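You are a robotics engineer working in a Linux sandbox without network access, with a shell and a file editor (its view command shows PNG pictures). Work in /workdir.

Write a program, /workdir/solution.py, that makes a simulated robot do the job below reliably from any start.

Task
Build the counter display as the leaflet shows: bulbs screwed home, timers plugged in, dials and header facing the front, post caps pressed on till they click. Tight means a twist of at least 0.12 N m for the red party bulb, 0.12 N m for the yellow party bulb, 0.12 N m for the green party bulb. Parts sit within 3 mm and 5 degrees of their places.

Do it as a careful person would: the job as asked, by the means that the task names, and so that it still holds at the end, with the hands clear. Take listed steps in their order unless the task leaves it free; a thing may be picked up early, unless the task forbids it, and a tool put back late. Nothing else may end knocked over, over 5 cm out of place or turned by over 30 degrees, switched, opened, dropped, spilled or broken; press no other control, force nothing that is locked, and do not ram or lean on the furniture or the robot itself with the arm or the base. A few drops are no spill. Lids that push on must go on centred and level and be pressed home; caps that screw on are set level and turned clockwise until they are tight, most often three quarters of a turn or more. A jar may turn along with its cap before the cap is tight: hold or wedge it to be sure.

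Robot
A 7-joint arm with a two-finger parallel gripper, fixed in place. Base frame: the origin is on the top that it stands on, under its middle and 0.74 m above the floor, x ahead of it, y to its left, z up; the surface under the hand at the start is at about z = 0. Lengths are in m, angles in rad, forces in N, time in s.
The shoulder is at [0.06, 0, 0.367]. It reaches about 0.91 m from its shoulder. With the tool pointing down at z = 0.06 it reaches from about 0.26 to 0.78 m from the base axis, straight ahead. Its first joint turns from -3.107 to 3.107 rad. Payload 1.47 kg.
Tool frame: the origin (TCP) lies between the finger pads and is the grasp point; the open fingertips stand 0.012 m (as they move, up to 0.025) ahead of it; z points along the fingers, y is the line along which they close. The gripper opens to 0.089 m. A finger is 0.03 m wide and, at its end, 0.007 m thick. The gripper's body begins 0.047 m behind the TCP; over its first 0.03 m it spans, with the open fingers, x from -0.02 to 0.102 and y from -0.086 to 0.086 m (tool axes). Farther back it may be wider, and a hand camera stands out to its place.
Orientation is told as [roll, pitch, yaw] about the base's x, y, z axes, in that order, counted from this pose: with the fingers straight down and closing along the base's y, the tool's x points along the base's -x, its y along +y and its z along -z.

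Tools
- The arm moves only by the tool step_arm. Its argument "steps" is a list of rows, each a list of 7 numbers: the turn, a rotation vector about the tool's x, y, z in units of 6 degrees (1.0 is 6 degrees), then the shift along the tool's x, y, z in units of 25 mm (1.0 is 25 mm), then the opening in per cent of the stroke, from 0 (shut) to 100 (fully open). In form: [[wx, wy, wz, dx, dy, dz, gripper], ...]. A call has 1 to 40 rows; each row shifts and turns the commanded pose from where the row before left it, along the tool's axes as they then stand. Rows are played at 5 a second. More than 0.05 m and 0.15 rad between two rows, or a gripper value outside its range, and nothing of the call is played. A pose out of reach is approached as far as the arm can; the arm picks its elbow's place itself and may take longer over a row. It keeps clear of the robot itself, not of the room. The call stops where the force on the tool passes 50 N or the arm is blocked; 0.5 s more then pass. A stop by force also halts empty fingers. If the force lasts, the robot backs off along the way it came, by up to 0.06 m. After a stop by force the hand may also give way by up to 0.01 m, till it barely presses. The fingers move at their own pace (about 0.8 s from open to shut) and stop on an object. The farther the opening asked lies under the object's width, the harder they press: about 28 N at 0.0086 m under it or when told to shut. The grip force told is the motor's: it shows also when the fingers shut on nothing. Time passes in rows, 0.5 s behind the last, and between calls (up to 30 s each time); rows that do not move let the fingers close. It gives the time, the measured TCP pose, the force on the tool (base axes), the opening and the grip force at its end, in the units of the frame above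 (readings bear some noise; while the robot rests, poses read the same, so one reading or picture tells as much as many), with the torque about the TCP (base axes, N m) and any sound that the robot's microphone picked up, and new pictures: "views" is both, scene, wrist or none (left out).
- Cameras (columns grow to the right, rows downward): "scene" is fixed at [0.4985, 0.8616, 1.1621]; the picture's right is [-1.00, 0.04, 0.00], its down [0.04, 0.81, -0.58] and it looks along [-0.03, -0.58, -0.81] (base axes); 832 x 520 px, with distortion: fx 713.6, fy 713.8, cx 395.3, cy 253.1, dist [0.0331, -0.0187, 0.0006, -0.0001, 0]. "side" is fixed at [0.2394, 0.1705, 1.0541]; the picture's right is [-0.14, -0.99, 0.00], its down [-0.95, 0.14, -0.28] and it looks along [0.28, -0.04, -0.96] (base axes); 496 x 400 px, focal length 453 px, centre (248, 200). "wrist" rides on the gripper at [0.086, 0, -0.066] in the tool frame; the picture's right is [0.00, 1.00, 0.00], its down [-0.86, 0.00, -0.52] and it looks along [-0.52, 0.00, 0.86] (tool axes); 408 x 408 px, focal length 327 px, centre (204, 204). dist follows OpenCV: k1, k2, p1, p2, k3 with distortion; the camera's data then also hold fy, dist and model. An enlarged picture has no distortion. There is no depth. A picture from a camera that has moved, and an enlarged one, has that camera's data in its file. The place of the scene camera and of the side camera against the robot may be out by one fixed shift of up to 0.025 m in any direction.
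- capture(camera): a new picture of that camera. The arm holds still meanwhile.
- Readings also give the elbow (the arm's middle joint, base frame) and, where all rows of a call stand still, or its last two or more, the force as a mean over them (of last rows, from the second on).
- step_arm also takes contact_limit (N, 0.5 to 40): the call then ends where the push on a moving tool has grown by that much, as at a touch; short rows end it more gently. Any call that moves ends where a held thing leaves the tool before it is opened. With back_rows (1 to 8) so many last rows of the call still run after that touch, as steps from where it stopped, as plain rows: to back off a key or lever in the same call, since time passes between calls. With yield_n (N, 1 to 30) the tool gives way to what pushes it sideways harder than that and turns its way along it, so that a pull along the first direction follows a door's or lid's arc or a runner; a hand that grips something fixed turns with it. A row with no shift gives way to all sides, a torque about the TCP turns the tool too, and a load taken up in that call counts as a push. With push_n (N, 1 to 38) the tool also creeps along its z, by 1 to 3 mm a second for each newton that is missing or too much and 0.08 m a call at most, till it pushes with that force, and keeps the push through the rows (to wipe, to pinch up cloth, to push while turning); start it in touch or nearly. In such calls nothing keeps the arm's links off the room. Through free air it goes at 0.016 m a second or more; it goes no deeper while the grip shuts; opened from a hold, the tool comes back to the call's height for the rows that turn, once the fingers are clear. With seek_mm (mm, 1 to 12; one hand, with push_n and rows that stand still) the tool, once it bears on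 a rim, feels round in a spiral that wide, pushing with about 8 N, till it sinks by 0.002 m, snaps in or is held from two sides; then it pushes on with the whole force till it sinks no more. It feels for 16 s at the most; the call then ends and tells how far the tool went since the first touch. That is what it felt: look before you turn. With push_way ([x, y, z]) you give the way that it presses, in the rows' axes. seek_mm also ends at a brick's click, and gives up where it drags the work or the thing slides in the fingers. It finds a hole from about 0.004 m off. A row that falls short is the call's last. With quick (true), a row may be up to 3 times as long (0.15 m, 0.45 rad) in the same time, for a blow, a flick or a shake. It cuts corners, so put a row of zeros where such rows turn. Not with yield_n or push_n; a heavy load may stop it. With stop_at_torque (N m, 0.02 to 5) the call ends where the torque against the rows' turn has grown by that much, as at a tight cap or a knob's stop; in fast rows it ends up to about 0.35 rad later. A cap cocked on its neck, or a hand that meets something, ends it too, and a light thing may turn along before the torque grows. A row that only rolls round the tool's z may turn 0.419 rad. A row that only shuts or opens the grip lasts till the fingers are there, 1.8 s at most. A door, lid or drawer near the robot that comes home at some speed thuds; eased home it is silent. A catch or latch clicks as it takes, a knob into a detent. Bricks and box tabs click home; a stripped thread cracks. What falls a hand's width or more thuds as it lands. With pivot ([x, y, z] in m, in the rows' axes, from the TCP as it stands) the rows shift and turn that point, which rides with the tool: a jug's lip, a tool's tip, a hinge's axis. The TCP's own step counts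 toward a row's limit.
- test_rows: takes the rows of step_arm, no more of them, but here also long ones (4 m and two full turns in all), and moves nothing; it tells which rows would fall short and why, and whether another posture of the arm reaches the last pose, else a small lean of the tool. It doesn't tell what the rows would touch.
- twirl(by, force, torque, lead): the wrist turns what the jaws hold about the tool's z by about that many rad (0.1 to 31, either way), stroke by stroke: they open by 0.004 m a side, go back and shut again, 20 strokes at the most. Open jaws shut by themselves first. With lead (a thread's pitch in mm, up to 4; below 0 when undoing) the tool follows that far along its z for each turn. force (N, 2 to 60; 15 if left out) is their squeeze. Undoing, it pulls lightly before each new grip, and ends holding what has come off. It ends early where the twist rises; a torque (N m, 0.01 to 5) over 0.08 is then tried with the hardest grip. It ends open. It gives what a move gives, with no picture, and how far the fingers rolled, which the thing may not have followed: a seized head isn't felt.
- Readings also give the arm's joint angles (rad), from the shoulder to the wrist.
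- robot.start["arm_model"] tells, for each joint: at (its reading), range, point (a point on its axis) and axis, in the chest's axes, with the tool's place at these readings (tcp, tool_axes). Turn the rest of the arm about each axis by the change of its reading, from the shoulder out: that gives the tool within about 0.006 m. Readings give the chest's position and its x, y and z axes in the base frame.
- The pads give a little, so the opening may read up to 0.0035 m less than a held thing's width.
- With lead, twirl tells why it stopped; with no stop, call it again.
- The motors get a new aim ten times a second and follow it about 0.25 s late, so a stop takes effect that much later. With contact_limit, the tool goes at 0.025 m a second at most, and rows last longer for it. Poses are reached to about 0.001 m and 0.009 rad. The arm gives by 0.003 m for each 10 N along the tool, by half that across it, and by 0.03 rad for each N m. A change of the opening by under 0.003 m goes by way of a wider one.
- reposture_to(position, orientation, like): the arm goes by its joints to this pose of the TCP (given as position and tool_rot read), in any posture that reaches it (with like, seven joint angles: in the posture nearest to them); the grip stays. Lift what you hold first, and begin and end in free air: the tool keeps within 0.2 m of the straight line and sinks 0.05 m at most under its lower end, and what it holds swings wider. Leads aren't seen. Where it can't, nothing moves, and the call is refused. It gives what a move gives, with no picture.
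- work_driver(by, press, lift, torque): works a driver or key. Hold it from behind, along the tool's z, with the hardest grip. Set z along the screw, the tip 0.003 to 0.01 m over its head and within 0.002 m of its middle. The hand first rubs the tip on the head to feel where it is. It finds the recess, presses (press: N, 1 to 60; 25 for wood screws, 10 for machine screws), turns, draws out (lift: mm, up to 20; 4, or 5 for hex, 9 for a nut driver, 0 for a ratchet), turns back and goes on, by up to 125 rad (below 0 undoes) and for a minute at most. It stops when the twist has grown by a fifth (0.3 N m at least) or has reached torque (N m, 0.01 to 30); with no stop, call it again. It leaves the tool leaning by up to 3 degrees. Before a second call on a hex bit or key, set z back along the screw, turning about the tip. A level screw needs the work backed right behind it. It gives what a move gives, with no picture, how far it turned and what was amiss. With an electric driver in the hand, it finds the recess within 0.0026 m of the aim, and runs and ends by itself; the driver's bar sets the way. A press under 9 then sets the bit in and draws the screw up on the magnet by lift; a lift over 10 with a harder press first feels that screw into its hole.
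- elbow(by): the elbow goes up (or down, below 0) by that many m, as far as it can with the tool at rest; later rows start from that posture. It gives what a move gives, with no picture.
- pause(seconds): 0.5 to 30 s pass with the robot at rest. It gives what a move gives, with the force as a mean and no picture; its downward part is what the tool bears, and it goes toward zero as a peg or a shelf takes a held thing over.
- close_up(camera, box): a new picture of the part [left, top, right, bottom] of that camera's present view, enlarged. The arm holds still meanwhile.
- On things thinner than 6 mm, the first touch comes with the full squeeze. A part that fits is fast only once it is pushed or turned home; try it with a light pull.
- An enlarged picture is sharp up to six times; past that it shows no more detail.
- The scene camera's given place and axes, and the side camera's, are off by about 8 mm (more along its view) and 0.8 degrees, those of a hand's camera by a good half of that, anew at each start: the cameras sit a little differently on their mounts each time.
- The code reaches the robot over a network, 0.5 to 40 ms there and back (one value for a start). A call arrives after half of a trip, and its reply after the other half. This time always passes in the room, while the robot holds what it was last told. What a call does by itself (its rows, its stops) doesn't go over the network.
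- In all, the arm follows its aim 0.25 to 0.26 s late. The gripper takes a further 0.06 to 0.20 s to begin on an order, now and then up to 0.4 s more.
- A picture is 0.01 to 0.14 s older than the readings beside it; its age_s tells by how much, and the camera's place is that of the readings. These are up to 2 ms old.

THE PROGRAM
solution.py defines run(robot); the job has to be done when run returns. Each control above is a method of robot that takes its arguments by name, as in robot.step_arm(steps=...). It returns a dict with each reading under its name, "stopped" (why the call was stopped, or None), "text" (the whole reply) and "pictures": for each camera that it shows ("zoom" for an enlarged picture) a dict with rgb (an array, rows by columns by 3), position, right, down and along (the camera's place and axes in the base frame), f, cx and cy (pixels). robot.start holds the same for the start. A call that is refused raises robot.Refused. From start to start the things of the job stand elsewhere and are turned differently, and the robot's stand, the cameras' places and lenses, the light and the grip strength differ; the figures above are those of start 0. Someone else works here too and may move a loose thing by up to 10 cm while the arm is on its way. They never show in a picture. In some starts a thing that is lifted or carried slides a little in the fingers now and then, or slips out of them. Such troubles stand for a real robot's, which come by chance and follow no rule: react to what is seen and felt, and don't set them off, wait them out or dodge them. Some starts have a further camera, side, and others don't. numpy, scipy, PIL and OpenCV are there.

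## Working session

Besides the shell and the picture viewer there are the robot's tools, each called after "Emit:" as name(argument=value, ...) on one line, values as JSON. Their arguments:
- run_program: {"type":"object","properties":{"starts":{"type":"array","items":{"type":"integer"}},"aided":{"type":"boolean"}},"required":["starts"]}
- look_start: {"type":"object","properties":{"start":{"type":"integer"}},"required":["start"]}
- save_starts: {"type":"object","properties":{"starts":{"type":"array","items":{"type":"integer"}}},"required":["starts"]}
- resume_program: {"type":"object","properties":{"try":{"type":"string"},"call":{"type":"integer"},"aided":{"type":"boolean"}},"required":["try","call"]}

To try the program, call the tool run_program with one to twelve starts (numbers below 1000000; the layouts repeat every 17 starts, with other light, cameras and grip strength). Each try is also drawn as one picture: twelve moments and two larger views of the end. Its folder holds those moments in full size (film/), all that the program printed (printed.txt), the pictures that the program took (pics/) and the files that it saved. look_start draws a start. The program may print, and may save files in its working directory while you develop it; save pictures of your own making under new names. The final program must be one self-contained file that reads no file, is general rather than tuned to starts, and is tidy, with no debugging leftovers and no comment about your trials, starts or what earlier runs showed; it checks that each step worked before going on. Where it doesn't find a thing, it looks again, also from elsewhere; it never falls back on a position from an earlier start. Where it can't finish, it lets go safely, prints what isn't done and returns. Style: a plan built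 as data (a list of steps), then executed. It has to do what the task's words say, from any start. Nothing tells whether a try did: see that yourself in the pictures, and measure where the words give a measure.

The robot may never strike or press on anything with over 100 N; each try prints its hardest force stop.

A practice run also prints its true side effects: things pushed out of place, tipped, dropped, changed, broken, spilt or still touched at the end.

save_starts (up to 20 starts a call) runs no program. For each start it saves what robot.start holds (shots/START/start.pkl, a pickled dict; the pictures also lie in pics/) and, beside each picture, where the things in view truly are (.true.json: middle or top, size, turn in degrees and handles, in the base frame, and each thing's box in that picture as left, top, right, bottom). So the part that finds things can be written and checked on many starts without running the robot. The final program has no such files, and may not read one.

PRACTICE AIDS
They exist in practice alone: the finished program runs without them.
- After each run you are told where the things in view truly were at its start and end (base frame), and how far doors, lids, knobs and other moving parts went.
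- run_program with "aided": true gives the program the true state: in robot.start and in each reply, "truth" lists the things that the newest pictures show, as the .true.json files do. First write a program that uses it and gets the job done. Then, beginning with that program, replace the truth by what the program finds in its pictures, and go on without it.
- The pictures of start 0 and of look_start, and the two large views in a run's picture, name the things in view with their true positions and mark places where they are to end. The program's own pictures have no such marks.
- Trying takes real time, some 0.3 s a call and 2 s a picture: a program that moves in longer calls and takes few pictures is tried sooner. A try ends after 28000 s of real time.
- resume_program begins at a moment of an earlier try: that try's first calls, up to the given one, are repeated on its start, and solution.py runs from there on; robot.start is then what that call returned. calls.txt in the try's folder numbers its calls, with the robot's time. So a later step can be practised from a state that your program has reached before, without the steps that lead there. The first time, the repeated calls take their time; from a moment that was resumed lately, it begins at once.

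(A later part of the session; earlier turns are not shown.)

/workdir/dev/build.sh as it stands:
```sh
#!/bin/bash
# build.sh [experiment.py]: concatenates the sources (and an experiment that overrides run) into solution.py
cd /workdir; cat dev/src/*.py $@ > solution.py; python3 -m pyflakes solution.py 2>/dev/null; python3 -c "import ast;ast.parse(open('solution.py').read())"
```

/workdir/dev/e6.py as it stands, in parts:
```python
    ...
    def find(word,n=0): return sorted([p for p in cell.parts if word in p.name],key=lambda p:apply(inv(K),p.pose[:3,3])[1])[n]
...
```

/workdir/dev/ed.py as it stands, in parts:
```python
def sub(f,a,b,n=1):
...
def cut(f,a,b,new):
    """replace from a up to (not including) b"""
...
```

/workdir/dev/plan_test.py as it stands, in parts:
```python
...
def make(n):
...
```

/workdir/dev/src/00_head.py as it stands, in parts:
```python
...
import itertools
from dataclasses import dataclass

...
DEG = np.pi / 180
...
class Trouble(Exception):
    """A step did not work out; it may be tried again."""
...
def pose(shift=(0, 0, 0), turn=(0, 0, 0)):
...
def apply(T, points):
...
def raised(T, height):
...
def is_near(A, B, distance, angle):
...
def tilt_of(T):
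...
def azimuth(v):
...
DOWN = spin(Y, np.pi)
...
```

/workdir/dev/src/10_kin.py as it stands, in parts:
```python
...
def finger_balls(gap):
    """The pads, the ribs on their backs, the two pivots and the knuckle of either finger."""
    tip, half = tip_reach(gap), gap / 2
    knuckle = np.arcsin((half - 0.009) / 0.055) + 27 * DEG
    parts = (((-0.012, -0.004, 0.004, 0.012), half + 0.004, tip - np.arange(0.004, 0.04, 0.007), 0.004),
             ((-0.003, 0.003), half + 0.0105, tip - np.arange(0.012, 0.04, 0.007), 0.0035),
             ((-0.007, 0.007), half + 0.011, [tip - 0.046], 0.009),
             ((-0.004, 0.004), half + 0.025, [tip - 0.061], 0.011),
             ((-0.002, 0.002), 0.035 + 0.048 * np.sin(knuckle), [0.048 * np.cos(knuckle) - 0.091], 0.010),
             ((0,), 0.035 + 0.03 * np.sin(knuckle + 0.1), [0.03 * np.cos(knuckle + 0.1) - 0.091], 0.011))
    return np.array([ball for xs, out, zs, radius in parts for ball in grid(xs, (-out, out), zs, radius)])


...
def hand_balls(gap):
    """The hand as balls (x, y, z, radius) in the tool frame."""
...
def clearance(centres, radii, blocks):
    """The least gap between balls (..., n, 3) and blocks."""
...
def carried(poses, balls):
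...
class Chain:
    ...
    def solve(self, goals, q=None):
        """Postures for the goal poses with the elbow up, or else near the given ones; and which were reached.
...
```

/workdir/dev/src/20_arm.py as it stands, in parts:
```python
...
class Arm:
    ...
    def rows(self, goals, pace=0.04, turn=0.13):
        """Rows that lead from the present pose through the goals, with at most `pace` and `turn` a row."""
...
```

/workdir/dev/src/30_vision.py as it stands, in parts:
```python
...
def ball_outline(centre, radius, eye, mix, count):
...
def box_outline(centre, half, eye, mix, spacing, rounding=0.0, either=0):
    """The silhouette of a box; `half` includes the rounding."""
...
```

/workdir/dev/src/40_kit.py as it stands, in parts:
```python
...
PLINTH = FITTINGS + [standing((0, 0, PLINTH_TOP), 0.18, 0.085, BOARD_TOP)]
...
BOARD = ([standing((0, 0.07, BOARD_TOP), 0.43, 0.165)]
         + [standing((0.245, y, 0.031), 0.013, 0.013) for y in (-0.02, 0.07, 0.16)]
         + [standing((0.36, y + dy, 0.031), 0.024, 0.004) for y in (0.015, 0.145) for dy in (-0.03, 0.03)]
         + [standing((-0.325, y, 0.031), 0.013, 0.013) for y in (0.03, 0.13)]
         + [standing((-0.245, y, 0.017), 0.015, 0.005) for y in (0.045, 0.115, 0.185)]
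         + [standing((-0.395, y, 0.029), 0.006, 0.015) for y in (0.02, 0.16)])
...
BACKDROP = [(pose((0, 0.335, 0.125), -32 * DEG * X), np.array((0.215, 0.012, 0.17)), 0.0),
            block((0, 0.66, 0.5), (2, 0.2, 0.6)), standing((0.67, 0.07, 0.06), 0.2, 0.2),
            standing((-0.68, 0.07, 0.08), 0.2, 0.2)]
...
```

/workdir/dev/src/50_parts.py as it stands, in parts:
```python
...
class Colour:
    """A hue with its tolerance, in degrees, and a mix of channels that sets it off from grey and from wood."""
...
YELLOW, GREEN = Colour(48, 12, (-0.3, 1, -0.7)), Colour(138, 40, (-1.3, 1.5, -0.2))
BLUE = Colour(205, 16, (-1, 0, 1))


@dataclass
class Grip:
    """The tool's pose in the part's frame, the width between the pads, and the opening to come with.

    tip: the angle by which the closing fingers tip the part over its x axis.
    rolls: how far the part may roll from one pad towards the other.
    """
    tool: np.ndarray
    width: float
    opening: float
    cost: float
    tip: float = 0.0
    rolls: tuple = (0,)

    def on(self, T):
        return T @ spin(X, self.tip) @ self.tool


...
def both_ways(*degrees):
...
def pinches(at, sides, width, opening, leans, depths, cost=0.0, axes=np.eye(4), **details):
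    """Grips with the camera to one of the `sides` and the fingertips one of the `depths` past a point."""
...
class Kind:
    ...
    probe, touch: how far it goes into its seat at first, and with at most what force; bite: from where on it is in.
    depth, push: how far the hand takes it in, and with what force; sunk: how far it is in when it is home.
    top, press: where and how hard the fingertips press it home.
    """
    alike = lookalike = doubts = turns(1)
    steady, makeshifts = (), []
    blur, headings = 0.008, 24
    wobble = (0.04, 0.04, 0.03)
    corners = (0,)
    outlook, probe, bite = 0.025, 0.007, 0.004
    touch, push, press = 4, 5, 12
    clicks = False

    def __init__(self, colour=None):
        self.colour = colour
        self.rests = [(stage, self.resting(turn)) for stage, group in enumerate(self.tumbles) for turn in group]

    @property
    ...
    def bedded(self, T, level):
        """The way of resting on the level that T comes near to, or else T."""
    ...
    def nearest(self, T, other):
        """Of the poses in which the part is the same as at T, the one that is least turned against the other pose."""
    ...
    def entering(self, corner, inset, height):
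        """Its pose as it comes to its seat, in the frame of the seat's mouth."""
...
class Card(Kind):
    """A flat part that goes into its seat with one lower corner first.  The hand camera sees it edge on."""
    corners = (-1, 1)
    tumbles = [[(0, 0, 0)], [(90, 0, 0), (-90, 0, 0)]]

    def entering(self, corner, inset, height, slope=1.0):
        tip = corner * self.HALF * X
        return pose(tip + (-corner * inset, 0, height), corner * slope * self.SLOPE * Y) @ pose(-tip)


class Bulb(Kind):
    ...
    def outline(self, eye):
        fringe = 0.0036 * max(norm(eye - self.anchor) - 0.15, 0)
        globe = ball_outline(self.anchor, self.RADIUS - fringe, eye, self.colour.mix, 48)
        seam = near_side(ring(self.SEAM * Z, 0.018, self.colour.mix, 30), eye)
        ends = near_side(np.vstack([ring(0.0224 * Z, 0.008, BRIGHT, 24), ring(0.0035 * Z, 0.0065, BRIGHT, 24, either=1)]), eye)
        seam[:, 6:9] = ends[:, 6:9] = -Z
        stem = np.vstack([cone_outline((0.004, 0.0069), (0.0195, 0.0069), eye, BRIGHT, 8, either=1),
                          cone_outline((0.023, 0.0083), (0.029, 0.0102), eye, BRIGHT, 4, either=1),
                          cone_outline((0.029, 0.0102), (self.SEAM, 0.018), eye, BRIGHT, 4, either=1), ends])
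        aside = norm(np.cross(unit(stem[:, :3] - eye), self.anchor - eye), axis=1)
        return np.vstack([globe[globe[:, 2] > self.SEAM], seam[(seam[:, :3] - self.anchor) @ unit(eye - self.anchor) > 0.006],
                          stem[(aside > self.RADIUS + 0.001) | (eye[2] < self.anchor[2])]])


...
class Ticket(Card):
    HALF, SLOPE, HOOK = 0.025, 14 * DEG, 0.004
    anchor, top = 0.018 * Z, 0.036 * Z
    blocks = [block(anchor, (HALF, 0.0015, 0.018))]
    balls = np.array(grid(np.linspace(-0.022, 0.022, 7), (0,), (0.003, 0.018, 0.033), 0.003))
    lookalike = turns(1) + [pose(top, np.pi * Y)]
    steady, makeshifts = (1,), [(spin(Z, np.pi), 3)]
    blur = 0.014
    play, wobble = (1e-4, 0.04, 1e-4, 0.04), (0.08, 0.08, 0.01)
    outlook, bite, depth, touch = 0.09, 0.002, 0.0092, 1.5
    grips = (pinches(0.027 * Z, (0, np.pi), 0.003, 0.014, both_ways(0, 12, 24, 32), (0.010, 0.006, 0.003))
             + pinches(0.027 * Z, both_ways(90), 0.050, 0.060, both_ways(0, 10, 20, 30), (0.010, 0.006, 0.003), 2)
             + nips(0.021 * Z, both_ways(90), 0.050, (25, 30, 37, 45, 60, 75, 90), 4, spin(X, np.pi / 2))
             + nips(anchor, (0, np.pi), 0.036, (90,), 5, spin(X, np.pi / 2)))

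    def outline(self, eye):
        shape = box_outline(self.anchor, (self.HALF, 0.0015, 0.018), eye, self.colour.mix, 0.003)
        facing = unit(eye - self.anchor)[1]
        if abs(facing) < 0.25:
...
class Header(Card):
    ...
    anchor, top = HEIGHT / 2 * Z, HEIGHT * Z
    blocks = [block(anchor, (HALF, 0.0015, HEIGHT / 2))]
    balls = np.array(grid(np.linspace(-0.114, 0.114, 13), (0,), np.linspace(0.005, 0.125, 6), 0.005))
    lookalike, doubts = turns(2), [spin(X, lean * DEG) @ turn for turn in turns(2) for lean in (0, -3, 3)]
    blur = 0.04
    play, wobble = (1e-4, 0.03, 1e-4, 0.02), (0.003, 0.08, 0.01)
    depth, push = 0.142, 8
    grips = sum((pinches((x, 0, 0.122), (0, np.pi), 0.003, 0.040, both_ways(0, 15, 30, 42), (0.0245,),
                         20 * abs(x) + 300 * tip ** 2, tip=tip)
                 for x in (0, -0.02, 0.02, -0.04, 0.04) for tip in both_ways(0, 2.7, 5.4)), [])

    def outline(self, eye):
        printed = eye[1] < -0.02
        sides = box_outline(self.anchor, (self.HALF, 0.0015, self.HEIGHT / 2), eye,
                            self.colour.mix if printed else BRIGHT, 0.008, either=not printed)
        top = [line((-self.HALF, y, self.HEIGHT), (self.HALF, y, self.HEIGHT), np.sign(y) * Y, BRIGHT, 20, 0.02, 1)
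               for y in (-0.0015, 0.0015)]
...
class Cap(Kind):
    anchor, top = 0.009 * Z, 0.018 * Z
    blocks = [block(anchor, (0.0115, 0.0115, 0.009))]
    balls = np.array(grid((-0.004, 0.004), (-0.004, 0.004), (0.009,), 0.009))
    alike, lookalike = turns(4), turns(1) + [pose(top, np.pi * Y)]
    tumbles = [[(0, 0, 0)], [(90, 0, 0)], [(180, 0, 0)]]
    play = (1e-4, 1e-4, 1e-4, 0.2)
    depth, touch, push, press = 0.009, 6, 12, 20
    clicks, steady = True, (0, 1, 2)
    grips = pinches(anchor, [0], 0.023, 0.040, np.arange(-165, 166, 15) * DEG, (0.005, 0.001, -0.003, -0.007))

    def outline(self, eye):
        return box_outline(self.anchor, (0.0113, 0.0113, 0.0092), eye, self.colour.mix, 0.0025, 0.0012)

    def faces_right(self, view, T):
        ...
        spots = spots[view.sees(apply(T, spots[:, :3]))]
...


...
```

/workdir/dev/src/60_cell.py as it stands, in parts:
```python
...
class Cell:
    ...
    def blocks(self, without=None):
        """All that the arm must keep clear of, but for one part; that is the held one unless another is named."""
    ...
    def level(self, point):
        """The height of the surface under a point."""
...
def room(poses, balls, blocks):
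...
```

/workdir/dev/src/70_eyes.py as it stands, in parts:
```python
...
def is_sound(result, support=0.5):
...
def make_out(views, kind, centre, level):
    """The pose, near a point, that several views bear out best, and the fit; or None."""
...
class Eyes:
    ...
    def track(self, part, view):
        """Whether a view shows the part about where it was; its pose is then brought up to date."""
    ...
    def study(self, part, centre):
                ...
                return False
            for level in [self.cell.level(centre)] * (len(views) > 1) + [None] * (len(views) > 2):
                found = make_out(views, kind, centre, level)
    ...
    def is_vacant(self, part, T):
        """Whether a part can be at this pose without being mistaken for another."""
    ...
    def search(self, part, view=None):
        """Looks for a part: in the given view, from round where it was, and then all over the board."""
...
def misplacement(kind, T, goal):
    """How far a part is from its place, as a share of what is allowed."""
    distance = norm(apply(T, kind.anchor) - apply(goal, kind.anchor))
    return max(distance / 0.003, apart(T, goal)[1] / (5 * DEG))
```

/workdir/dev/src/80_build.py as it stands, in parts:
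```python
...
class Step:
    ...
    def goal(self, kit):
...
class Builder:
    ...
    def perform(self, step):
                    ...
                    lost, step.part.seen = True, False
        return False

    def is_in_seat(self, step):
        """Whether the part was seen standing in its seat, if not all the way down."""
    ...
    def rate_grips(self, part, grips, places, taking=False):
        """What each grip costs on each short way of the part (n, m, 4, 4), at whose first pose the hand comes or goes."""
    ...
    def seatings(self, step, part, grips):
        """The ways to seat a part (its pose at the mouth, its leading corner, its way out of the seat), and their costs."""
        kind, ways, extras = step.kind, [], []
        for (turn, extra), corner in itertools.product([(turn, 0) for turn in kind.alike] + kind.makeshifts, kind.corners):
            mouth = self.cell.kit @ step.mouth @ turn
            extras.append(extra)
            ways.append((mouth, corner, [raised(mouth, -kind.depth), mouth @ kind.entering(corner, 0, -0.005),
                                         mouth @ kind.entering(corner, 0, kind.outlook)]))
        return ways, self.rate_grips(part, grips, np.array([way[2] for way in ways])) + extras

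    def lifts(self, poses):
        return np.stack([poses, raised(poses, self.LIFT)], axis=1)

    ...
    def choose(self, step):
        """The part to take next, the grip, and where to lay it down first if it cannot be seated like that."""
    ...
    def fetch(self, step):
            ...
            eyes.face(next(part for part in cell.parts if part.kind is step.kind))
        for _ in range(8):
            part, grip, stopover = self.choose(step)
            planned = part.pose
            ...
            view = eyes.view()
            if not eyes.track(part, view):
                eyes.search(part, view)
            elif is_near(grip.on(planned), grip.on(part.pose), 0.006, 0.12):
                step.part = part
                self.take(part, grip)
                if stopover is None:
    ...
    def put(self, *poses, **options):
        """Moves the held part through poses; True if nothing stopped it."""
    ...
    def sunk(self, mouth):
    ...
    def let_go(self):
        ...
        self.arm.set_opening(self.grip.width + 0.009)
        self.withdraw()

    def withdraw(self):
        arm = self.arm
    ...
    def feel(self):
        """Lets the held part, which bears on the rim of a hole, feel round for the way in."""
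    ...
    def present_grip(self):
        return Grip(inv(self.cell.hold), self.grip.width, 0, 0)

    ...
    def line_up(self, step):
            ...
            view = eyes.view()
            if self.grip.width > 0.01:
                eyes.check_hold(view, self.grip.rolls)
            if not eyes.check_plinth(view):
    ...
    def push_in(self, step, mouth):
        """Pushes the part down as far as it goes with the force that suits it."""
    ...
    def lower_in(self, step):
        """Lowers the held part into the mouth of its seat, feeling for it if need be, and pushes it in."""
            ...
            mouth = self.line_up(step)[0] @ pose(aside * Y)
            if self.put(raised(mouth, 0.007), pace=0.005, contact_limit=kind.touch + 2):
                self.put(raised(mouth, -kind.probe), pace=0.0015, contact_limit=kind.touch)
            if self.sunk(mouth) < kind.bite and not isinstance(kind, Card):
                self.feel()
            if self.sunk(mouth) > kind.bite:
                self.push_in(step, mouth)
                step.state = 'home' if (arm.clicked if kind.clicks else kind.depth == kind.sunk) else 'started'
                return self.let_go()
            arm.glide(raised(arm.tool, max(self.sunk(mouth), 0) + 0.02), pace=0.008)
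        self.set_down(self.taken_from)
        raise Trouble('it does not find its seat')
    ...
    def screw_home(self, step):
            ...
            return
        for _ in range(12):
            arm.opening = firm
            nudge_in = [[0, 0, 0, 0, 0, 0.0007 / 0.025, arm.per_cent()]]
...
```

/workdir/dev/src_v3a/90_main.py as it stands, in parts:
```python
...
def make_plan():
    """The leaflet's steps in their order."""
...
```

```bash
cd /workdir/dev; cat > t_why.py <<'EOF'
from plan_test import *
def why(b,part,step,top=14):
    cell=b.cell;blocks=cell.blocks(part);rows=[]
    names=['stand']*3+['table']+['plinth']*len(PLINTH)+['board']*len(BOARD)+['backdrop']*len(BACKDROP)
    names+=[type(p.kind).__name__ for p in cell.parts if p is not part for _ in p.kind.blocks]
    def one(T,opening,width):
        balls=np.vstack([hand_balls(opening),finger_balls(width)]);g=[room(T[None],balls,[k])[0] for k in blocks];i=int(np.argmin(g))
        c=carried(T[None],balls)[0];j=np.argmin([clearance(c[k][None,None],balls[k,3],[blocks[i]])[0] for k in range(len(balls))])
        q,ok=b.arm.chain.solve(np.array([T@pose(-.06*Z),T]));return g[i],names[i],(1000*balls[j]).round(),ok
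    seat=b.seatings(step,part,part.kind.grips)[1].min(1)
    for g,s in zip(part.kind.grips,seat):
        for k,turn in enumerate(part.kind.alike):
            T=g.on(part.pose@turn)
            if tilt_of(T@DOWN)>65*DEG: continue
            q,ok=b.arm.chain.solve(T[None])
            if not ok[0]: continue
            r=one(T,g.opening,g.width);rows.append((r[0],'gap %.1f %s %s %s | w%d cost %.1f lean %d cam az %d handle az %d seat %.1f'%(1000*r[0],r[1],r[2],r[3],1000*g.width,g.cost,tilt_of(T@DOWN)/DEG,azimuth(T[:,0])/DEG,azimuth(-T[:,2])/DEG,s),s))
    for _,s,_ in sorted(rows,key=lambda r:-r[0])[:top]: print(s)
    print('-- seatable')
    for _,s,_ in sorted([r for r in rows if np.isfinite(r[2])],key=lambda r:-r[0])[:top]: print(s)
if __name__=='__main__':
    n,k,i=map(int,sys.argv[1:4]);b=make(n);plan=make_plan();used=[b.cell.parts[i]]
    for step in plan[:k]:
        p=[p for p in b.cell.parts if p.kind is step.kind and p not in used][0];used.append(p);p.pose=step.goal(b.cell.kit);p.fitted=True
    why(b,b.cell.parts[i],plan[k])
EOF
python3 t_why.py 7 12 12 > /tmp/p1.txt & python3 t_why.py 14 7 7 > /tmp/p2.txt; wait; cat /tmp/p1.txt; echo; cat /tmp/p2.txt
```

```text
gap -0.1 Timer [  2.  65. -53.  10.] [ True  True] | w23 cost 1.5 lean 15 cam az 0 handle az 0 seat 0.3
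gap -2.8 Timer [  2.  65. -53.  10.] [ True  True] | w23 cost 1.0 lean 15 cam az 0 handle az 0 seat 0.5
gap -3.2 Timer [ -2.  65. -53.  10.] [False  True] | w23 cost 0.5 lean 0 cam az 0 handle az 0 seat 0.5
gap -3.2 Timer [ -2. -65. -53.  10.] [False  True] | w23 cost 0.5 lean 0 cam az 180 handle az 180 seat 0.5
gap -3.9 stand [ -2. -65. -53.  10.] [ True  True] | w23 cost 1.0 lean 45 cam az 90 handle az 90 seat 1.7
gap -3.9 stand [ -2. -65. -53.  10.] [ True  True] | w23 cost 1.5 lean 45 cam az 90 handle az 90 seat 1.4
gap -3.9 stand [ -2. -65. -53.  10.] [ True  True] | w23 cost 0.0 lean 30 cam az 90 handle az 90 seat 1.3
gap -3.9 stand [ -2. -65. -53.  10.] [ True  True] | w23 cost 0.5 lean 30 cam az 90 handle az 90 seat 1.3
gap -3.9 stand [ -2. -65. -53.  10.] [ True  True] | w23 cost 1.0 lean 30 cam az 90 handle az 90 seat 1.0
gap -3.9 stand [ -2. -65. -53.  10.] [ True  True] | w23 cost 1.5 lean 30 cam az 90 handle az 90 seat 0.7
gap -3.9 stand [ -2. -65. -53.  10.] [ True  True] | w23 cost 0.0 lean 15 cam az 90 handle az 90 seat 0.9
gap -3.9 stand [ -2. -65. -53.  10.] [ True  True] | w23 cost 0.5 lean 15 cam az 90 handle az 90 seat 0.9
gap -3.9 stand [ -2. -65. -53.  10.] [ True  True] | w23 cost 1.0 lean 15 cam az 90 handle az 90 seat 0.5
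gap -3.9 stand [  2. -65. -53.  10.] [ True  True] | w23 cost 1.5 lean 15 cam az 90 handle az 90 seat 0.3
-- seatable
gap -0.1 Timer [  2.  65. -53.  10.] [ True  True] | w23 cost 1.5 lean 15 cam az 0 handle az 0 seat 0.3
gap -2.8 Timer [  2.  65. -53.  10.] [ True  True] | w23 cost 1.0 lean 15 cam az 0 handle az 0 seat 0.5
gap -3.2 Timer [ -2.  65. -53.  10.] [False  True] | w23 cost 0.5 lean 0 cam az 0 handle az 0 seat 0.5
gap -3.2 Timer [ -2. -65. -53.  10.] [False  True] | w23 cost 0.5 lean 0 cam az 180 handle az 180 seat 0.5
gap -3.9 stand [ -2. -65. -53.  10.] [ True  True] | w23 cost 1.0 lean 45 cam az 90 handle az 90 seat 1.7
gap -3.9 stand [ -2. -65. -53.  10.] [ True  True] | w23 cost 1.5 lean 45 cam az 90 handle az 90 seat 1.4
gap -3.9 stand [ -2. -65. -53.  10.] [ True  True] | w23 cost 0.0 lean 30 cam az 90 handle az 90 seat 1.3
gap -3.9 stand [ -2. -65. -53.  10.] [ True  True] | w23 cost 0.5 lean 30 cam az 90 handle az 90 seat 1.3
gap -3.9 stand [ -2. -65. -53.  10.] [ True  True] | w23 cost 1.0 lean 30 cam az 90 handle az 90 seat 1.0
gap -3.9 stand [ -2. -65. -53.  10.] [ True  True] | w23 cost 1.5 lean 30 cam az 90 handle az 90 seat 0.7
gap -3.9 stand [ -2. -65. -53.  10.] [ True  True] | w23 cost 0.0 lean 15 cam az 90 handle az 90 seat 0.9
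gap -3.9 stand [ -2. -65. -53.  10.] [ True  True] | w23 cost 0.5 lean 15 cam az 90 handle az 90 seat 0.9
gap -3.9 stand [ -2. -65. -53.  10.] [ True  True] | w23 cost 1.0 lean 15 cam az 90 handle az 90 seat 0.5
gap -3.9 stand [  2. -65. -53.  10.] [ True  True] | w23 cost 1.5 lean 15 cam az 90 handle az 90 seat 0.3

gap 18.1 board [-12. -29.  19.   4.] [ True  True] | w50 cost 3.0 lean 20 cam az 180 handle az 0 seat inf
gap 16.5 Post [   0.  -50. -150.   14.] [ True  True] | w50 cost 3.0 lean 20 cam az 0 handle az 0 seat inf
gap 15.9 board [-12. -29.  19.   4.] [ True  True] | w50 cost 2.5 lean 20 cam az 180 handle az 0 seat inf
gap 15.9 board [12. 29. 19.  4.] [ True  True] | w50 cost 2.5 lean 20 cam az 0 handle az 0 seat inf
gap 14.5 board [-12. -29.  19.   4.] [ True  True] | w50 cost 2.5 lean 29 cam az 180 handle az 0 seat inf
gap 14.4 Post [   0.   25. -122.   33.] [ True  True] | w50 cost 3.0 lean 29 cam az 180 handle az 0 seat inf
gap 13.5 board [12. -6. 20.  4.] [ True  True] | w3 cost 1.0 lean 12 cam az -90 handle az -90 seat inf
gap 13.3 board [-12. -29.  19.   4.] [ True  True] | w50 cost 2.0 lean 20 cam az 180 handle az 0 seat inf
gap 13.3 board [ 12. -29.  19.   4.] [ True  True] | w50 cost 2.0 lean 20 cam az 0 handle az 0 seat inf
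gap 13.0 Post [-40.   8. -85.  19.] [ True  True] | w3 cost 0.5 lean 0 cam az -90 handle az -90 seat inf
gap 13.0 Post [-40.   8. -85.  19.] [ True  True] | w3 cost 1.0 lean 0 cam az -90 handle az -90 seat inf
gap 11.8 board [-12. -29.  19.   4.] [ True  True] | w50 cost 2.0 lean 29 cam az 180 handle az 0 seat inf
gap 10.6 board [12. -6. 20.  4.] [ True  True] | w3 cost 0.5 lean 12 cam az -90 handle az -90 seat inf
gap 9.0 board [-12.  -6.  20.   4.] [ True  True] | w3 cost 0.0 lean 0 cam az -90 handle az -90 seat inf
-- seatable
gap 5.6 Post [ 93.   0. -79.  22.] [False  True] | w3 cost 0.5 lean 23 cam az 90 handle az -90 seat 2.6
gap 4.0 Post [ 93.   0. -79.  22.] [False  True] | w3 cost 0.0 lean 23 cam az 90 handle az -90 seat 3.5
gap -2.7 plinth [ 93.   0. -79.  22.] [False  True] | w3 cost 0.5 lean 23 cam az -90 handle az -90 seat 1.3
gap -5.9 plinth [ 93.   0. -79.  22.] [False  True] | w3 cost 0.0 lean 23 cam az -90 handle az -90 seat 2.1
gap -27.7 Post [   0.    0. -160.   45.] [ True  True] | w3 cost 1.0 lean 23 cam az -90 handle az 90 seat 5.4
gap -27.7 Post [   0.    0. -160.   45.] [ True  True] | w3 cost 1.0 lean 23 cam az 90 handle az 90 seat 4.2
gap -30.2 Post [   0.    0. -160.   45.] [ True  True] | w3 cost 0.5 lean 23 cam az -90 handle az 90 seat 5.6
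gap -30.2 Post [   0.    0. -160.   45.] [ True  True] | w3 cost 0.5 lean 23 cam az 90 handle az 90 seat 4.3
gap -33.2 Post [   0.    0. -160.   45.] [ True  True] | w3 cost 0.0 lean 23 cam az -90 handle az 90 seat 6.5
gap -33.2 Post [   0.    0. -160.   45.] [ True  True] | w3 cost 0.0 lean 23 cam az 90 handle az 90 seat 5.1
gap -33.6 Post [   0.    0. -160.   45.] [ True  True] | w3 cost 1.0 lean 32 cam az 90 handle az 90 seat 4.6
gap -35.3 Post [   0.    0. -160.   45.] [ True  True] | w3 cost 0.5 lean 32 cam az 90 handle az 90 seat 4.6
gap -36.7 Post [   0.    0. -160.   45.] [ True  True] | w3 cost 0.0 lean 32 cam az 90 handle az 90 seat 5.1
```

```bash
cd /workdir/dev; cat >> t_why.py <<'EOF'
    print('-- at the seat');cell=b.cell;part=cell.parts[i];step=plan[k];blocks=cell.blocks(part);rows=[]
    names=['stand']*3+['table']+['plinth']*len(PLINTH)+['board']*len(BOARD)+['backdrop']*len(BACKDROP)+[type(p.kind).__name__ for p in cell.parts if p is not part for _ in p.kind.blocks]
    ways,costs=b.seatings(step,part,part.kind.grips)
    for g,cs in zip(part.kind.grips,costs):
        for w,(way,c) in enumerate(zip(ways,cs)):
            Ts=np.array(way[2])@g.tool;Ts=np.concatenate([Ts[:1]@pose(-.06*Z),Ts])
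            if tilt_of(Ts[0]@DOWN)>65*DEG: continue
            q=None;oks=[]
            for T in Ts: q,ok=b.arm.chain.solve(T[None],q);oks.append(int(ok[0]))
            if sum(oks)<2: continue
            balls=np.vstack([hand_balls(g.width+.009),finger_balls(g.width)]);G=np.array([room(Ts,balls,[k]) for k in blocks]);bi,ti=np.unravel_index(G.argmin(),G.shape)
            cc=carried(Ts[ti][None],balls)[0];j=np.argmin([clearance(cc[k][None,None],balls[k,3],[blocks[bi]])[0] for k in range(len(balls))])
            rows.append((G.min(),'gap %.1f %s pose %d %s %s | w%d cost %.1f lean %d cam az %d handle az %d way %d seat %.1f'%(1000*G.min(),names[bi],ti,(1000*balls[j]).round(),oks,1000*g.width,g.cost,tilt_of(Ts[0]@DOWN)/DEG,azimuth(Ts[0][:,0])/DEG,azimuth(-Ts[0][:,2])/DEG,w,c)))
    for _,s in sorted(rows,key=lambda r:-r[0])[:45]: print(s)
EOF
python3 t_why.py 14 7 7 | sed -n '/at the seat/,$p'
```

```text
-- at the seat
gap 8.1 Bulb pose 1 [ -2. -54. -47.  10.] [1, 1, 1, 1] | w3 cost 1.0 lean 23 cam az -90 handle az -90 way 2 seat 4.2
gap 8.1 Bulb pose 1 [ -2. -54. -47.  10.] [1, 1, 0, 0] | w3 cost 1.0 lean 23 cam az -90 handle az -90 way 3 seat inf
gap 8.1 Bulb pose 1 [ -2. -54. -47.  10.] [1, 1, 0, 0] | w3 cost 1.0 lean 23 cam az -90 handle az -90 way 0 seat inf
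gap 8.1 Bulb pose 1 [ -2. -54. -47.  10.] [1, 1, 1, 1] | w3 cost 1.0 lean 23 cam az -90 handle az -90 way 1 seat 1.2
gap 8.1 Bulb pose 1 [  2.  54. -47.  10.] [1, 1, 1, 1] | w3 cost 1.0 lean 23 cam az 90 handle az -90 way 2 seat 5.4
gap 8.1 Bulb pose 1 [  2.  54. -47.  10.] [1, 1, 0, 0] | w3 cost 1.0 lean 23 cam az 90 handle az -90 way 3 seat inf
gap 8.1 Bulb pose 1 [  2.  54. -47.  10.] [1, 1, 0, 0] | w3 cost 1.0 lean 23 cam az 90 handle az -90 way 0 seat inf
gap 8.1 Bulb pose 1 [  2.  54. -47.  10.] [1, 1, 1, 1] | w3 cost 1.0 lean 23 cam az 90 handle az -90 way 1 seat 2.4
gap 7.9 stand pose 1 [ -2. -51. -46.  10.] [1, 1, 1, 1] | w3 cost 1.0 lean 31 cam az 90 handle az -90 way 3 seat inf
gap 7.9 stand pose 1 [ -2. -51. -46.  10.] [1, 1, 1, 1] | w3 cost 1.0 lean 31 cam az 90 handle az -90 way 0 seat inf
gap 7.9 stand pose 1 [  2.  51. -46.  10.] [1, 1, 1, 1] | w3 cost 1.0 lean 32 cam az -90 handle az -90 way 0 seat inf
gap 7.9 stand pose 1 [  2.  51. -46.  10.] [1, 1, 1, 1] | w3 cost 1.0 lean 32 cam az -90 handle az -90 way 3 seat inf
gap 5.6 Bulb pose 1 [ -2. -54. -47.  10.] [1, 1, 1, 1] | w3 cost 0.5 lean 23 cam az -90 handle az -90 way 2 seat 4.3
gap 5.6 Bulb pose 1 [ -2. -54. -47.  10.] [1, 1, 0, 0] | w3 cost 0.5 lean 23 cam az -90 handle az -90 way 3 seat inf
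gap 5.6 Bulb pose 1 [ -2. -54. -47.  10.] [1, 1, 0, 0] | w3 cost 0.5 lean 23 cam az -90 handle az -90 way 0 seat inf
gap 5.6 Bulb pose 1 [ -2. -54. -47.  10.] [1, 1, 1, 1] | w3 cost 0.5 lean 23 cam az -90 handle az -90 way 1 seat 1.3
gap 5.6 Bulb pose 1 [  2.  54. -47.  10.] [1, 1, 1, 1] | w3 cost 0.5 lean 23 cam az 90 handle az -90 way 2 seat 5.6
gap 5.6 Bulb pose 1 [  2.  54. -47.  10.] [1, 1, 0, 0] | w3 cost 0.5 lean 23 cam az 90 handle az -90 way 3 seat inf
gap 5.6 Bulb pose 1 [  2.  54. -47.  10.] [1, 1, 0, 0] | w3 cost 0.5 lean 23 cam az 90 handle az -90 way 0 seat inf
gap 5.6 Bulb pose 1 [  2.  54. -47.  10.] [1, 1, 1, 1] | w3 cost 0.5 lean 23 cam az 90 handle az -90 way 1 seat 2.6
gap 5.3 stand pose 1 [ -2. -51. -46.  10.] [1, 1, 1, 1] | w3 cost 0.5 lean 31 cam az 90 handle az -90 way 3 seat inf
gap 5.3 stand pose 1 [ -2. -51. -46.  10.] [1, 1, 1, 1] | w3 cost 0.5 lean 31 cam az 90 handle az -90 way 0 seat inf
gap 5.3 stand pose 1 [  2.  51. -46.  10.] [1, 1, 1, 1] | w3 cost 0.5 lean 32 cam az -90 handle az -90 way 0 seat inf
gap 5.3 stand pose 1 [  2.  51. -46.  10.] [1, 1, 1, 1] | w3 cost 0.5 lean 32 cam az -90 handle az -90 way 3 seat inf
gap 4.1 Bulb pose 2 [ -2. -54. -47.  10.] [0, 0, 1, 1] | w3 cost 1.0 lean 23 cam az -90 handle az 90 way 3 seat inf
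gap 4.1 Bulb pose 2 [ -2. -54. -47.  10.] [0, 0, 1, 1] | w3 cost 1.0 lean 23 cam az -90 handle az 90 way 0 seat inf
gap 4.1 Bulb pose 1 [ -2. -54. -47.  10.] [0, 0, 1, 1] | w3 cost 1.0 lean 12 cam az -90 handle az -90 way 2 seat inf
gap 4.1 Bulb pose 1 [ -2. -54. -47.  10.] [0, 0, 1, 1] | w3 cost 1.0 lean 12 cam az -90 handle az -90 way 1 seat inf
gap 4.1 Bulb pose 1 [  2. -54. -47.  10.] [0, 0, 1, 1] | w3 cost 1.0 lean 12 cam az -90 handle az 90 way 1 seat inf
gap 4.1 Bulb pose 1 [  2.  54. -47.  10.] [0, 0, 1, 1] | w3 cost 1.0 lean 12 cam az 90 handle az -90 way 2 seat inf
gap 4.1 Bulb pose 1 [  2.  54. -47.  10.] [0, 0, 1, 1] | w3 cost 1.0 lean 12 cam az 90 handle az -90 way 1 seat inf
gap 4.1 Bulb pose 1 [  2. -54. -47.  10.] [0, 0, 1, 1] | w3 cost 1.0 lean 12 cam az -90 handle az 90 way 2 seat inf
gap 3.3 Timer pose 2 [  7. -12. -22.   9.] [1, 1, 1, 1] | w3 cost 0.5 lean 32 cam az -90 handle az -90 way 1 seat 1.6
gap 3.3 Timer pose 2 [ -7.  12. -22.   9.] [1, 1, 0, 1] | w3 cost 0.5 lean 31 cam az 90 handle az -90 way 2 seat inf
gap 3.3 Timer pose 2 [  7. -12. -22.   9.] [1, 1, 1, 1] | w3 cost 0.5 lean 32 cam az -90 handle az -90 way 2 seat 4.6
gap 3.3 Timer pose 2 [ -7.  12. -22.   9.] [1, 1, 0, 1] | w3 cost 0.5 lean 31 cam az 90 handle az -90 way 1 seat inf
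gap 3.0 Timer pose 2 [ -7.  12. -22.   9.] [1, 1, 0, 1] | w3 cost 1.0 lean 31 cam az 90 handle az -90 way 2 seat inf
gap 3.0 Timer pose 2 [ -7.  12. -22.   9.] [1, 1, 0, 1] | w3 cost 1.0 lean 31 cam az 90 handle az -90 way 1 seat inf
gap 3.0 Timer pose 2 [  7. -12. -22.   9.] [1, 1, 1, 1] | w3 cost 1.0 lean 32 cam az -90 handle az -90 way 1 seat 1.6
gap 3.0 Timer pose 2 [  7. -12. -22.   9.] [1, 1, 1, 1] | w3 cost 1.0 lean 32 cam az -90 handle az -90 way 2 seat 4.6
gap 2.3 Bulb pose 1 [ -2. -54. -47.  10.] [1, 1, 1, 1] | w3 cost 0.0 lean 23 cam az -90 handle az -90 way 2 seat 5.1
gap 2.3 Bulb pose 1 [ -2. -54. -47.  10.] [1, 1, 0, 0] | w3 cost 0.0 lean 23 cam az -90 handle az -90 way 3 seat inf
gap 2.3 Bulb pose 1 [ -2. -54. -47.  10.] [1, 1, 0, 0] | w3 cost 0.0 lean 23 cam az -90 handle az -90 way 0 seat inf
gap 2.3 Bulb pose 1 [ -2. -54. -47.  10.] [1, 1, 1, 1] | w3 cost 0.0 lean 23 cam az -90 handle az -90 way 1 seat 2.1
gap 2.3 Bulb pose 1 [  2.  54. -47.  10.] [1, 1, 1, 1] | w3 cost 0.0 lean 23 cam az 90 handle az -90 way 2 seat 6.5
```

```bash
cd /workdir/dev; sed -i 's/\[:45\]: print(s)/[:400]: print(s)/' t_why.py; python3 t_why.py 14 7 7 | sed -n '/at the seat/,$p' | grep w50 | grep '1, 1, 1, 1' | head -12;  python3 t_why.py 14 7 7 | sed -n '/at the seat/,$p' | grep w50 | head -12
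```

```text
gap -1.9 Ticket pose 2 [ -3. -40.   9.   4.] [1, 1, 1, 1] | w50 cost 3.0 lean 30 cam az 0 handle az 0 way 3 seat inf
gap -1.9 Ticket pose 2 [ -3. -40.   9.   4.] [1, 1, 1, 1] | w50 cost 3.0 lean 30 cam az 0 handle az 0 way 0 seat inf
gap -2.1 Ticket pose 2 [ -3. -40.   9.   4.] [1, 1, 1, 1] | w50 cost 3.0 lean 20 cam az 0 handle az 0 way 3 seat inf
gap -2.1 Ticket pose 2 [ -3. -40.   9.   4.] [1, 1, 1, 1] | w50 cost 3.0 lean 20 cam az 0 handle az 0 way 0 seat inf
gap -3.4 Ticket pose 2 [ -3. -40.   9.   4.] [1, 1, 1, 1] | w50 cost 2.0 lean 20 cam az 0 handle az 0 way 3 seat inf
gap -3.4 Ticket pose 2 [ -3. -40.   9.   4.] [1, 1, 1, 1] | w50 cost 2.0 lean 20 cam az 0 handle az 0 way 0 seat inf
gap -3.7 Ticket pose 2 [ -3. -40.   9.   4.] [1, 1, 1, 1] | w50 cost 2.0 lean 30 cam az 0 handle az 0 way 3 seat inf
gap -3.7 Ticket pose 2 [ -3. -40.   9.   4.] [1, 1, 1, 1] | w50 cost 2.0 lean 30 cam az 0 handle az 0 way 0 seat inf
gap -3.8 Ticket pose 2 [ -3. -40.   9.   4.] [1, 1, 1, 1] | w50 cost 2.5 lean 30 cam az 0 handle az 0 way 3 seat inf
gap -3.8 Ticket pose 2 [ -3. -40.   9.   4.] [1, 1, 1, 1] | w50 cost 2.5 lean 30 cam az 0 handle az 0 way 0 seat inf
gap -4.6 Ticket pose 2 [ -3. -40.   9.   4.] [1, 1, 1, 1] | w50 cost 2.5 lean 20 cam az 0 handle az 0 way 3 seat inf
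gap -4.6 Ticket pose 2 [ -3. -40.   9.   4.] [1, 1, 1, 1] | w50 cost 2.5 lean 20 cam az 0 handle az 0 way 0 seat inf
gap -1.9 Ticket pose 2 [ -3. -40.   9.   4.] [1, 1, 1, 1] | w50 cost 3.0 lean 30 cam az 0 handle az 0 way 3 seat inf
gap -1.9 Ticket pose 2 [ -3. -40.   9.   4.] [1, 1, 1, 1] | w50 cost 3.0 lean 30 cam az 0 handle az 0 way 0 seat inf
gap -2.1 Ticket pose 2 [ -3. -40.   9.   4.] [1, 1, 1, 1] | w50 cost 3.0 lean 20 cam az 0 handle az 0 way 3 seat inf
gap -2.1 Ticket pose 2 [ -3. -40.   9.   4.] [1, 1, 1, 1] | w50 cost 3.0 lean 20 cam az 0 handle az 0 way 0 seat inf
gap -2.1 Ticket pose 2 [ -3. -40.   9.   4.] [1, 0, 0, 1] | w50 cost 3.0 lean 9 cam az 0 handle az 0 way 3 seat inf
gap -2.1 Ticket pose 2 [ -3. -40.   9.   4.] [1, 0, 0, 1] | w50 cost 3.0 lean 9 cam az 0 handle az 0 way 0 seat inf
gap -2.7 Ticket pose 2 [ -3. -40.   9.   4.] [1, 0, 0, 1] | w50 cost 2.0 lean 9 cam az 0 handle az 0 way 3 seat inf
gap -2.7 Ticket pose 2 [ -3. -40.   9.   4.] [1, 0, 0, 1] | w50 cost 2.0 lean 9 cam az 0 handle az 0 way 0 seat inf
gap -3.4 Ticket pose 2 [ -3. -40.   9.   4.] [1, 0, 0, 1] | w50 cost 2.5 lean 9 cam az 0 handle az 0 way 3 seat inf
gap -3.4 Ticket pose 2 [ -3. -40.   9.   4.] [1, 0, 0, 1] | w50 cost 2.5 lean 9 cam az 0 handle az 0 way 0 seat inf
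gap -3.4 Ticket pose 2 [ -3. -40.   9.   4.] [1, 1, 1, 1] | w50 cost 2.0 lean 20 cam az 0 handle az 0 way 3 seat inf
gap -3.4 Ticket pose 2 [ -3. -40.   9.   4.] [1, 1, 1, 1] | w50 cost 2.0 lean 20 cam az 0 handle az 0 way 0 seat inf
```

```bash
cd /workdir/dev; python3 - <<'EOF'
from ed import *
sub('0','from dataclasses import dataclass','from dataclasses import dataclass, replace')
sub('1','[0.048 * np.cos(knuckle) - 0.091], 0.010)','[0.048 * np.cos(knuckle) - 0.091], 0.009)')
sub('5','''    rolls: how far the part may roll from one pad towards the other.
''','''    rolls: how far the part may roll from one pad towards the other.
    corners: the lower corners, left or right, with which the part may go into its seat first; 0 is level.
''')
sub('5','''    rolls: tuple = (0,)
''','''    rolls: tuple = (0,)
    corners: tuple = (0,)
''')
sub('5','''    corners = (0,)
    outlook''','''    outlook''')
sub('5','''    corners = (-1, 1)
''','''    CORNERS = (-1, 1)
''')
sub('5','0.09, 0.002, 0.0092, 1.5','0.09, 0.002, 0.0092, 2.5')
sub('5','''(pinches(0.027 * Z, (0, np.pi), 0.003, 0.014, both_ways(0, 12, 24, 32), (0.010, 0.006, 0.003))''','''(pinches(0.027 * Z, (0, np.pi), 0.003, 0.014, both_ways(0, 12, 24, 32), (0.010, 0.006, 0.003), corners=Card.CORNERS)''')
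sub('5','300 * tip ** 2, tip=tip)','300 * tip ** 2, tip=tip, corners=Card.CORNERS)')
sub('5','''    grips = pinches(anchor, [0], 0.023, 0.040, np.arange(-165, 166, 15) * DEG, (0.005, 0.001, -0.003, -0.007))
''','''    grips = sum((pinches(0.009 * Z, [0], 0.023, opening, np.arange(-165, 166, 15) * DEG, (0.005, 0.001, -0.003, -0.007),
                         cost, tip=tip * DEG)
                 for opening, tip, cost in ((0.040, 0, 0), (0.031, 0, 1), (0.034, -7, 4), (0.034, 7, 4))), [])
''')
sub('5','''    play = (1e-4, 1e-4, 1e-4, 0.2)
    depth, touch, push, press = 0.009''','''    play, wobble = (1e-4, 1e-4, 1e-4, 0.2), (0.02, 0.02, 0.03)
    depth, touch, push, press = 0.009''')
sub('5','''        return box_outline(self.anchor, (0.0113, 0.0113, 0.0092), eye,''','''        return box_outline(self.anchor, np.subtract((0.0113, 0.0113, 0.0092), fringe(eye - self.anchor)), eye,''')
sub('5','''        fringe = 0.0036 * max(norm(eye - self.anchor) - 0.15, 0)
        globe = ball_outline(self.anchor, self.RADIUS - fringe,''','''        globe = ball_outline(self.anchor, self.RADIUS - fringe(eye - self.anchor),''')
sub('5','''BLUE = Colour(205, 16, (-1, 0, 1))
''','''BLUE = Colour(205, 16, (-1, 0, 1))


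def fringe(sight):
    """How much smaller a patch of colour shows from afar."""
    return 0.0036 * max(norm(sight) - 0.15, 0)
''')
cut('8','        kind, ways, extras = step.kind, [], []','    def lifts','''        kind, ways, extras = step.kind, [], []
        corners = sorted({corner for grip in grips for corner in grip.corners})
        for (turn, extra), corner in itertools.product([(turn, 0) for turn in kind.alike] + kind.makeshifts, corners):
            mouth = self.cell.kit @ step.mouth @ turn
            extras.append([extra if corner in grip.corners else np.inf for grip in grips])
            ways.append((mouth, corner, [raised(mouth, -kind.depth), mouth @ kind.entering(corner, 0, -0.005),
                                         mouth @ kind.entering(corner, 0, kind.outlook)]))
        return ways, self.rate_grips(part, grips, np.array([way[2] for way in ways])) + np.transpose(extras)

''')
sub('8','return Grip(inv(self.cell.hold), self.grip.width, 0, 0)','return replace(self.grip, tool=inv(self.cell.hold))')
sub('8','''        if self.grip.width > 0.01:
            return self.lower_in(step)''','''        if 0 in self.grip.corners:
            return self.lower_in(step)''')
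sub('8','''            if self.put(raised(mouth, 0.007), pace=0.005, contact_limit=kind.touch + 2):
                self.put(raised(mouth, -kind.probe), pace=0.0015, contact_limit=kind.touch)
            if self.sunk(mouth) < kind.bite and not isinstance(kind, Card):
                self.feel()
            if self.sunk(mouth) > kind.bite:
                self.push_in(step, mouth)
                step.state''','''            if self.put(raised(mouth, 0.007), pace=0.005, contact_limit=kind.touch + 2):
                for _ in range(2):
                    if self.sunk(mouth) < -0.003:
                        self.put(raised(mouth, -kind.probe), pace=0.0015, contact_limit=kind.touch)
            if self.sunk(mouth) < kind.bite and not isinstance(kind, Card):
                self.feel()
            if self.sunk(mouth) > kind.bite:
                self.push_in(step, mouth)
            if kind.bite < self.sunk(mouth) < kind.depth + 0.007 or (kind.clicks and arm.clicked):
                step.state''')
sub('8','''        self.withdraw()
        raise Trouble('it does not get tight')
''','''        self.withdraw()
''')
sub('8','''        for _ in range(12):
            arm.opening = firm''','''        for _ in range(9):
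            arm.opening = firm''')
sub('8','''        for _ in range(8):
            part, grip, stopover = self.choose(step)''','''        hidden = False
        for _ in range(8):
            part, grip, stopover = self.choose(step)''')
sub('8','''            if not eyes.track(part, view):
                eyes.search(part, view)
            elif is_near(grip.on(planned), grip.on(part.pose), 0.006, 0.12):
                step.part = part
''','''            if not (eyes.track(part, view) or hidden):
                eyes.search(part, view)
                hidden = part.seen and is_near(part.kind.nearest(part.pose, planned), planned, 0.005, 0.15)
            elif is_near(grip.on(planned), grip.on(part.pose), 0.006, 0.12):
                step.part, part.seen, hidden = part, True, False
''')
cut('7','            for level in [self.cell.level(centre)]','        return False\n\n    def is_vacant','''            levels = [self.cell.level(centre), None][:len(views) - 1]
            finds = [(found[1].merit * (0.87 if level is None else 1), *found) for level in levels
                     if (found := make_out(views, kind, centre, level))]
            if finds:
                _, T, result = max(finds, key=lambda find: find[0])
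                if is_sound(result, 0.75 if len(views) < 3 else 0.55) and self.is_vacant(part, T):
                    part.pose, part.seen = kind.bedded(T, self.cell.level(apply(T, kind.anchor))), True
                    return True
''')
sub('7','''    """How far a part is from its place, as a share of what is allowed."""
    distance = norm(apply(T, kind.anchor) - apply(goal, kind.anchor))
    return max(distance / 0.003,''','''    """How far a part is from its place, as a share of what is allowed.  It cannot lie deeper than its seat."""
    x, y, z = apply(T, kind.anchor) - apply(goal, kind.anchor)
    return max(norm((x, y, max(z, 0))) / 0.003,''')
EOF
bash build.sh; (python3 plan_test.py 2 7) > /tmp/p1.txt 2>&1 & (python3 plan_test.py 14 3) > /tmp/p2.txt 2>&1; wait; cat /tmp/p1.txt /tmp/p2.txt;  awk '/== slide in the header/,0' ../runs/023_start17/printed.txt | cut -c1-170 | head -30
```

```text
layout 2: bulb lean 0 seat 0 w45 d0 (4s) | screw True 24 38 | bulb lean 15 seat 15 w45 d0 (4s) | screw True 13 34 | bulb lean 15 seat 15 w45 d0 (4s) | screw True 9 28 | timer lean 0 seat 0 w52 d0 (7s) | timer lean 15 seat 15 w52 d7 (3s) | ticket lean 0 seat 0 w3 d10 (3s) | ticket lean 12 seat 12 w3 d10 (4s) | ticket lean 20 seat 20 w50 d20 (1s) | post lean 0 seat 0 w16 d0 (6s) | post lean 0 seat 0 w16 d0 (3s) | header lean 0 seat 0 w3 d0 (7s) | cap lean 0 seat 0 w23 d5 (11s) | cap lean 0 seat 0 w23 d5 (5s) | 
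layout 7: bulb lean 0 seat 0 w45 d0 (3s) | screw True 24 32 | bulb lean 0 seat 0 w45 d0 (4s) | screw True 12 38 | bulb lean 0 seat 0 w45 d0 (5s) | screw True 9 42 | timer lean 15 seat 15 w52 d7 (8s) | timer lean 0 seat 0 w52 d0 (4s) | ticket lean 24 seat 24 w3 d5 (3s) | ticket lean 12 seat 12 w3 d10 (4s) | ticket lean 12 seat 12 w3 d10 (2s) | post lean 0 seat 0 w16 d0 (8s) | post lean 0 seat 0 w16 d0 (4s) | header lean 0 seat 0 w3 d0 (8s) | cap lean 15 seat 15 w23 d10 (8s) | cap lean 15 seat 15 w23 d15 (3s) | 
layout 14: bulb lean 15 seat 15 w45 d0 (3s) | screw True 24 30 | bulb lean 15 seat 15 w45 d0 (3s) | screw True 8 28 | bulb lean 15 seat 15 w45 d0 (4s) | screw True 9 28 | timer lean 0 seat 0 w52 d0 (8s) | timer lean 15 seat 15 w52 d7 (4s) | ticket lean 24 seat 24 w3 d5 (3s) | ticket lean 20 seat 20 w50 d20 (3s) | ticket lean 20 seat 20 w50 d20 (1s) | post lean 0 seat 0 w16 d0 (8s) | post lean 0 seat 0 w16 d0 (4s) | header lean 0 seat 0 w3 d0 (6s) | cap lean 0 seat 0 w23 d5 (12s) | cap lean 15 seat 15 w23 d10 (5s) | 
layout 3: bulb lean 0 seat 0 w45 d0 (3s) | screw True 24 48 | bulb lean 15 seat 15 w45 d0 (3s) | screw True 12 46 | bulb lean 0 seat 0 w45 d0 (4s) | screw True 14 42 | timer lean 0 seat 0 w52 d0 (6s) | timer lean 15 seat 15 w52 d7 (3s) | ticket lean 10 seat 10 w50 d20 (3s) | ticket lean 0 seat 0 w3 d10 (3s) | ticket lean 10 seat 10 w50 d20 (2s) | post lean 0 seat 0 w16 d0 (6s) | post lean 12 seat 12 w16 d0 (2s) | header lean 30 seat 30 w3 d15 (3s) | cap lean 0 seat 0 w23 d5 (14s) | cap lean 0 seat 0 w23 d5 (6s) | 
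== slide in the header call 867 t=1908
 spot 869 header board True err [-4.8 -2.6  0.2] yaw 0 tilt 0.4/0 sup 0.87 n 78
 choose 871 lean 30 seat 30 roll 3 w 3 
 spot 875 header board True err [-0.7 -2.6  0. ] yaw 0 tilt 0.1/0 sup 0.98 n 55
slide in the header: there is no free way
slide in the header: there is no free way
slide in the header: there is no free way
Traceback (most recent call last):
  File "solution.py", line 2196, in play
    r=_play(self,rows,**k)
  File "solution.py", line 301, in play
    self.note(self.robot.step_arm(steps=rows[first:first + 40], **options))
              ~~~~~~~~~~~~~~~~~~~^^^^^^^^^^^^^^^^^^^^^^^^^^^^^^^^^^^^^^^^^
  File "solution.py", line 2106, in call
    if self.n>MAXCALLS or time.time()-self.t0>MAXREAL: raise Runaway()
                                                       ^^^^^^^^^^^^^^^
<run_path>.Runaway
                                                                                                                                                                          
```

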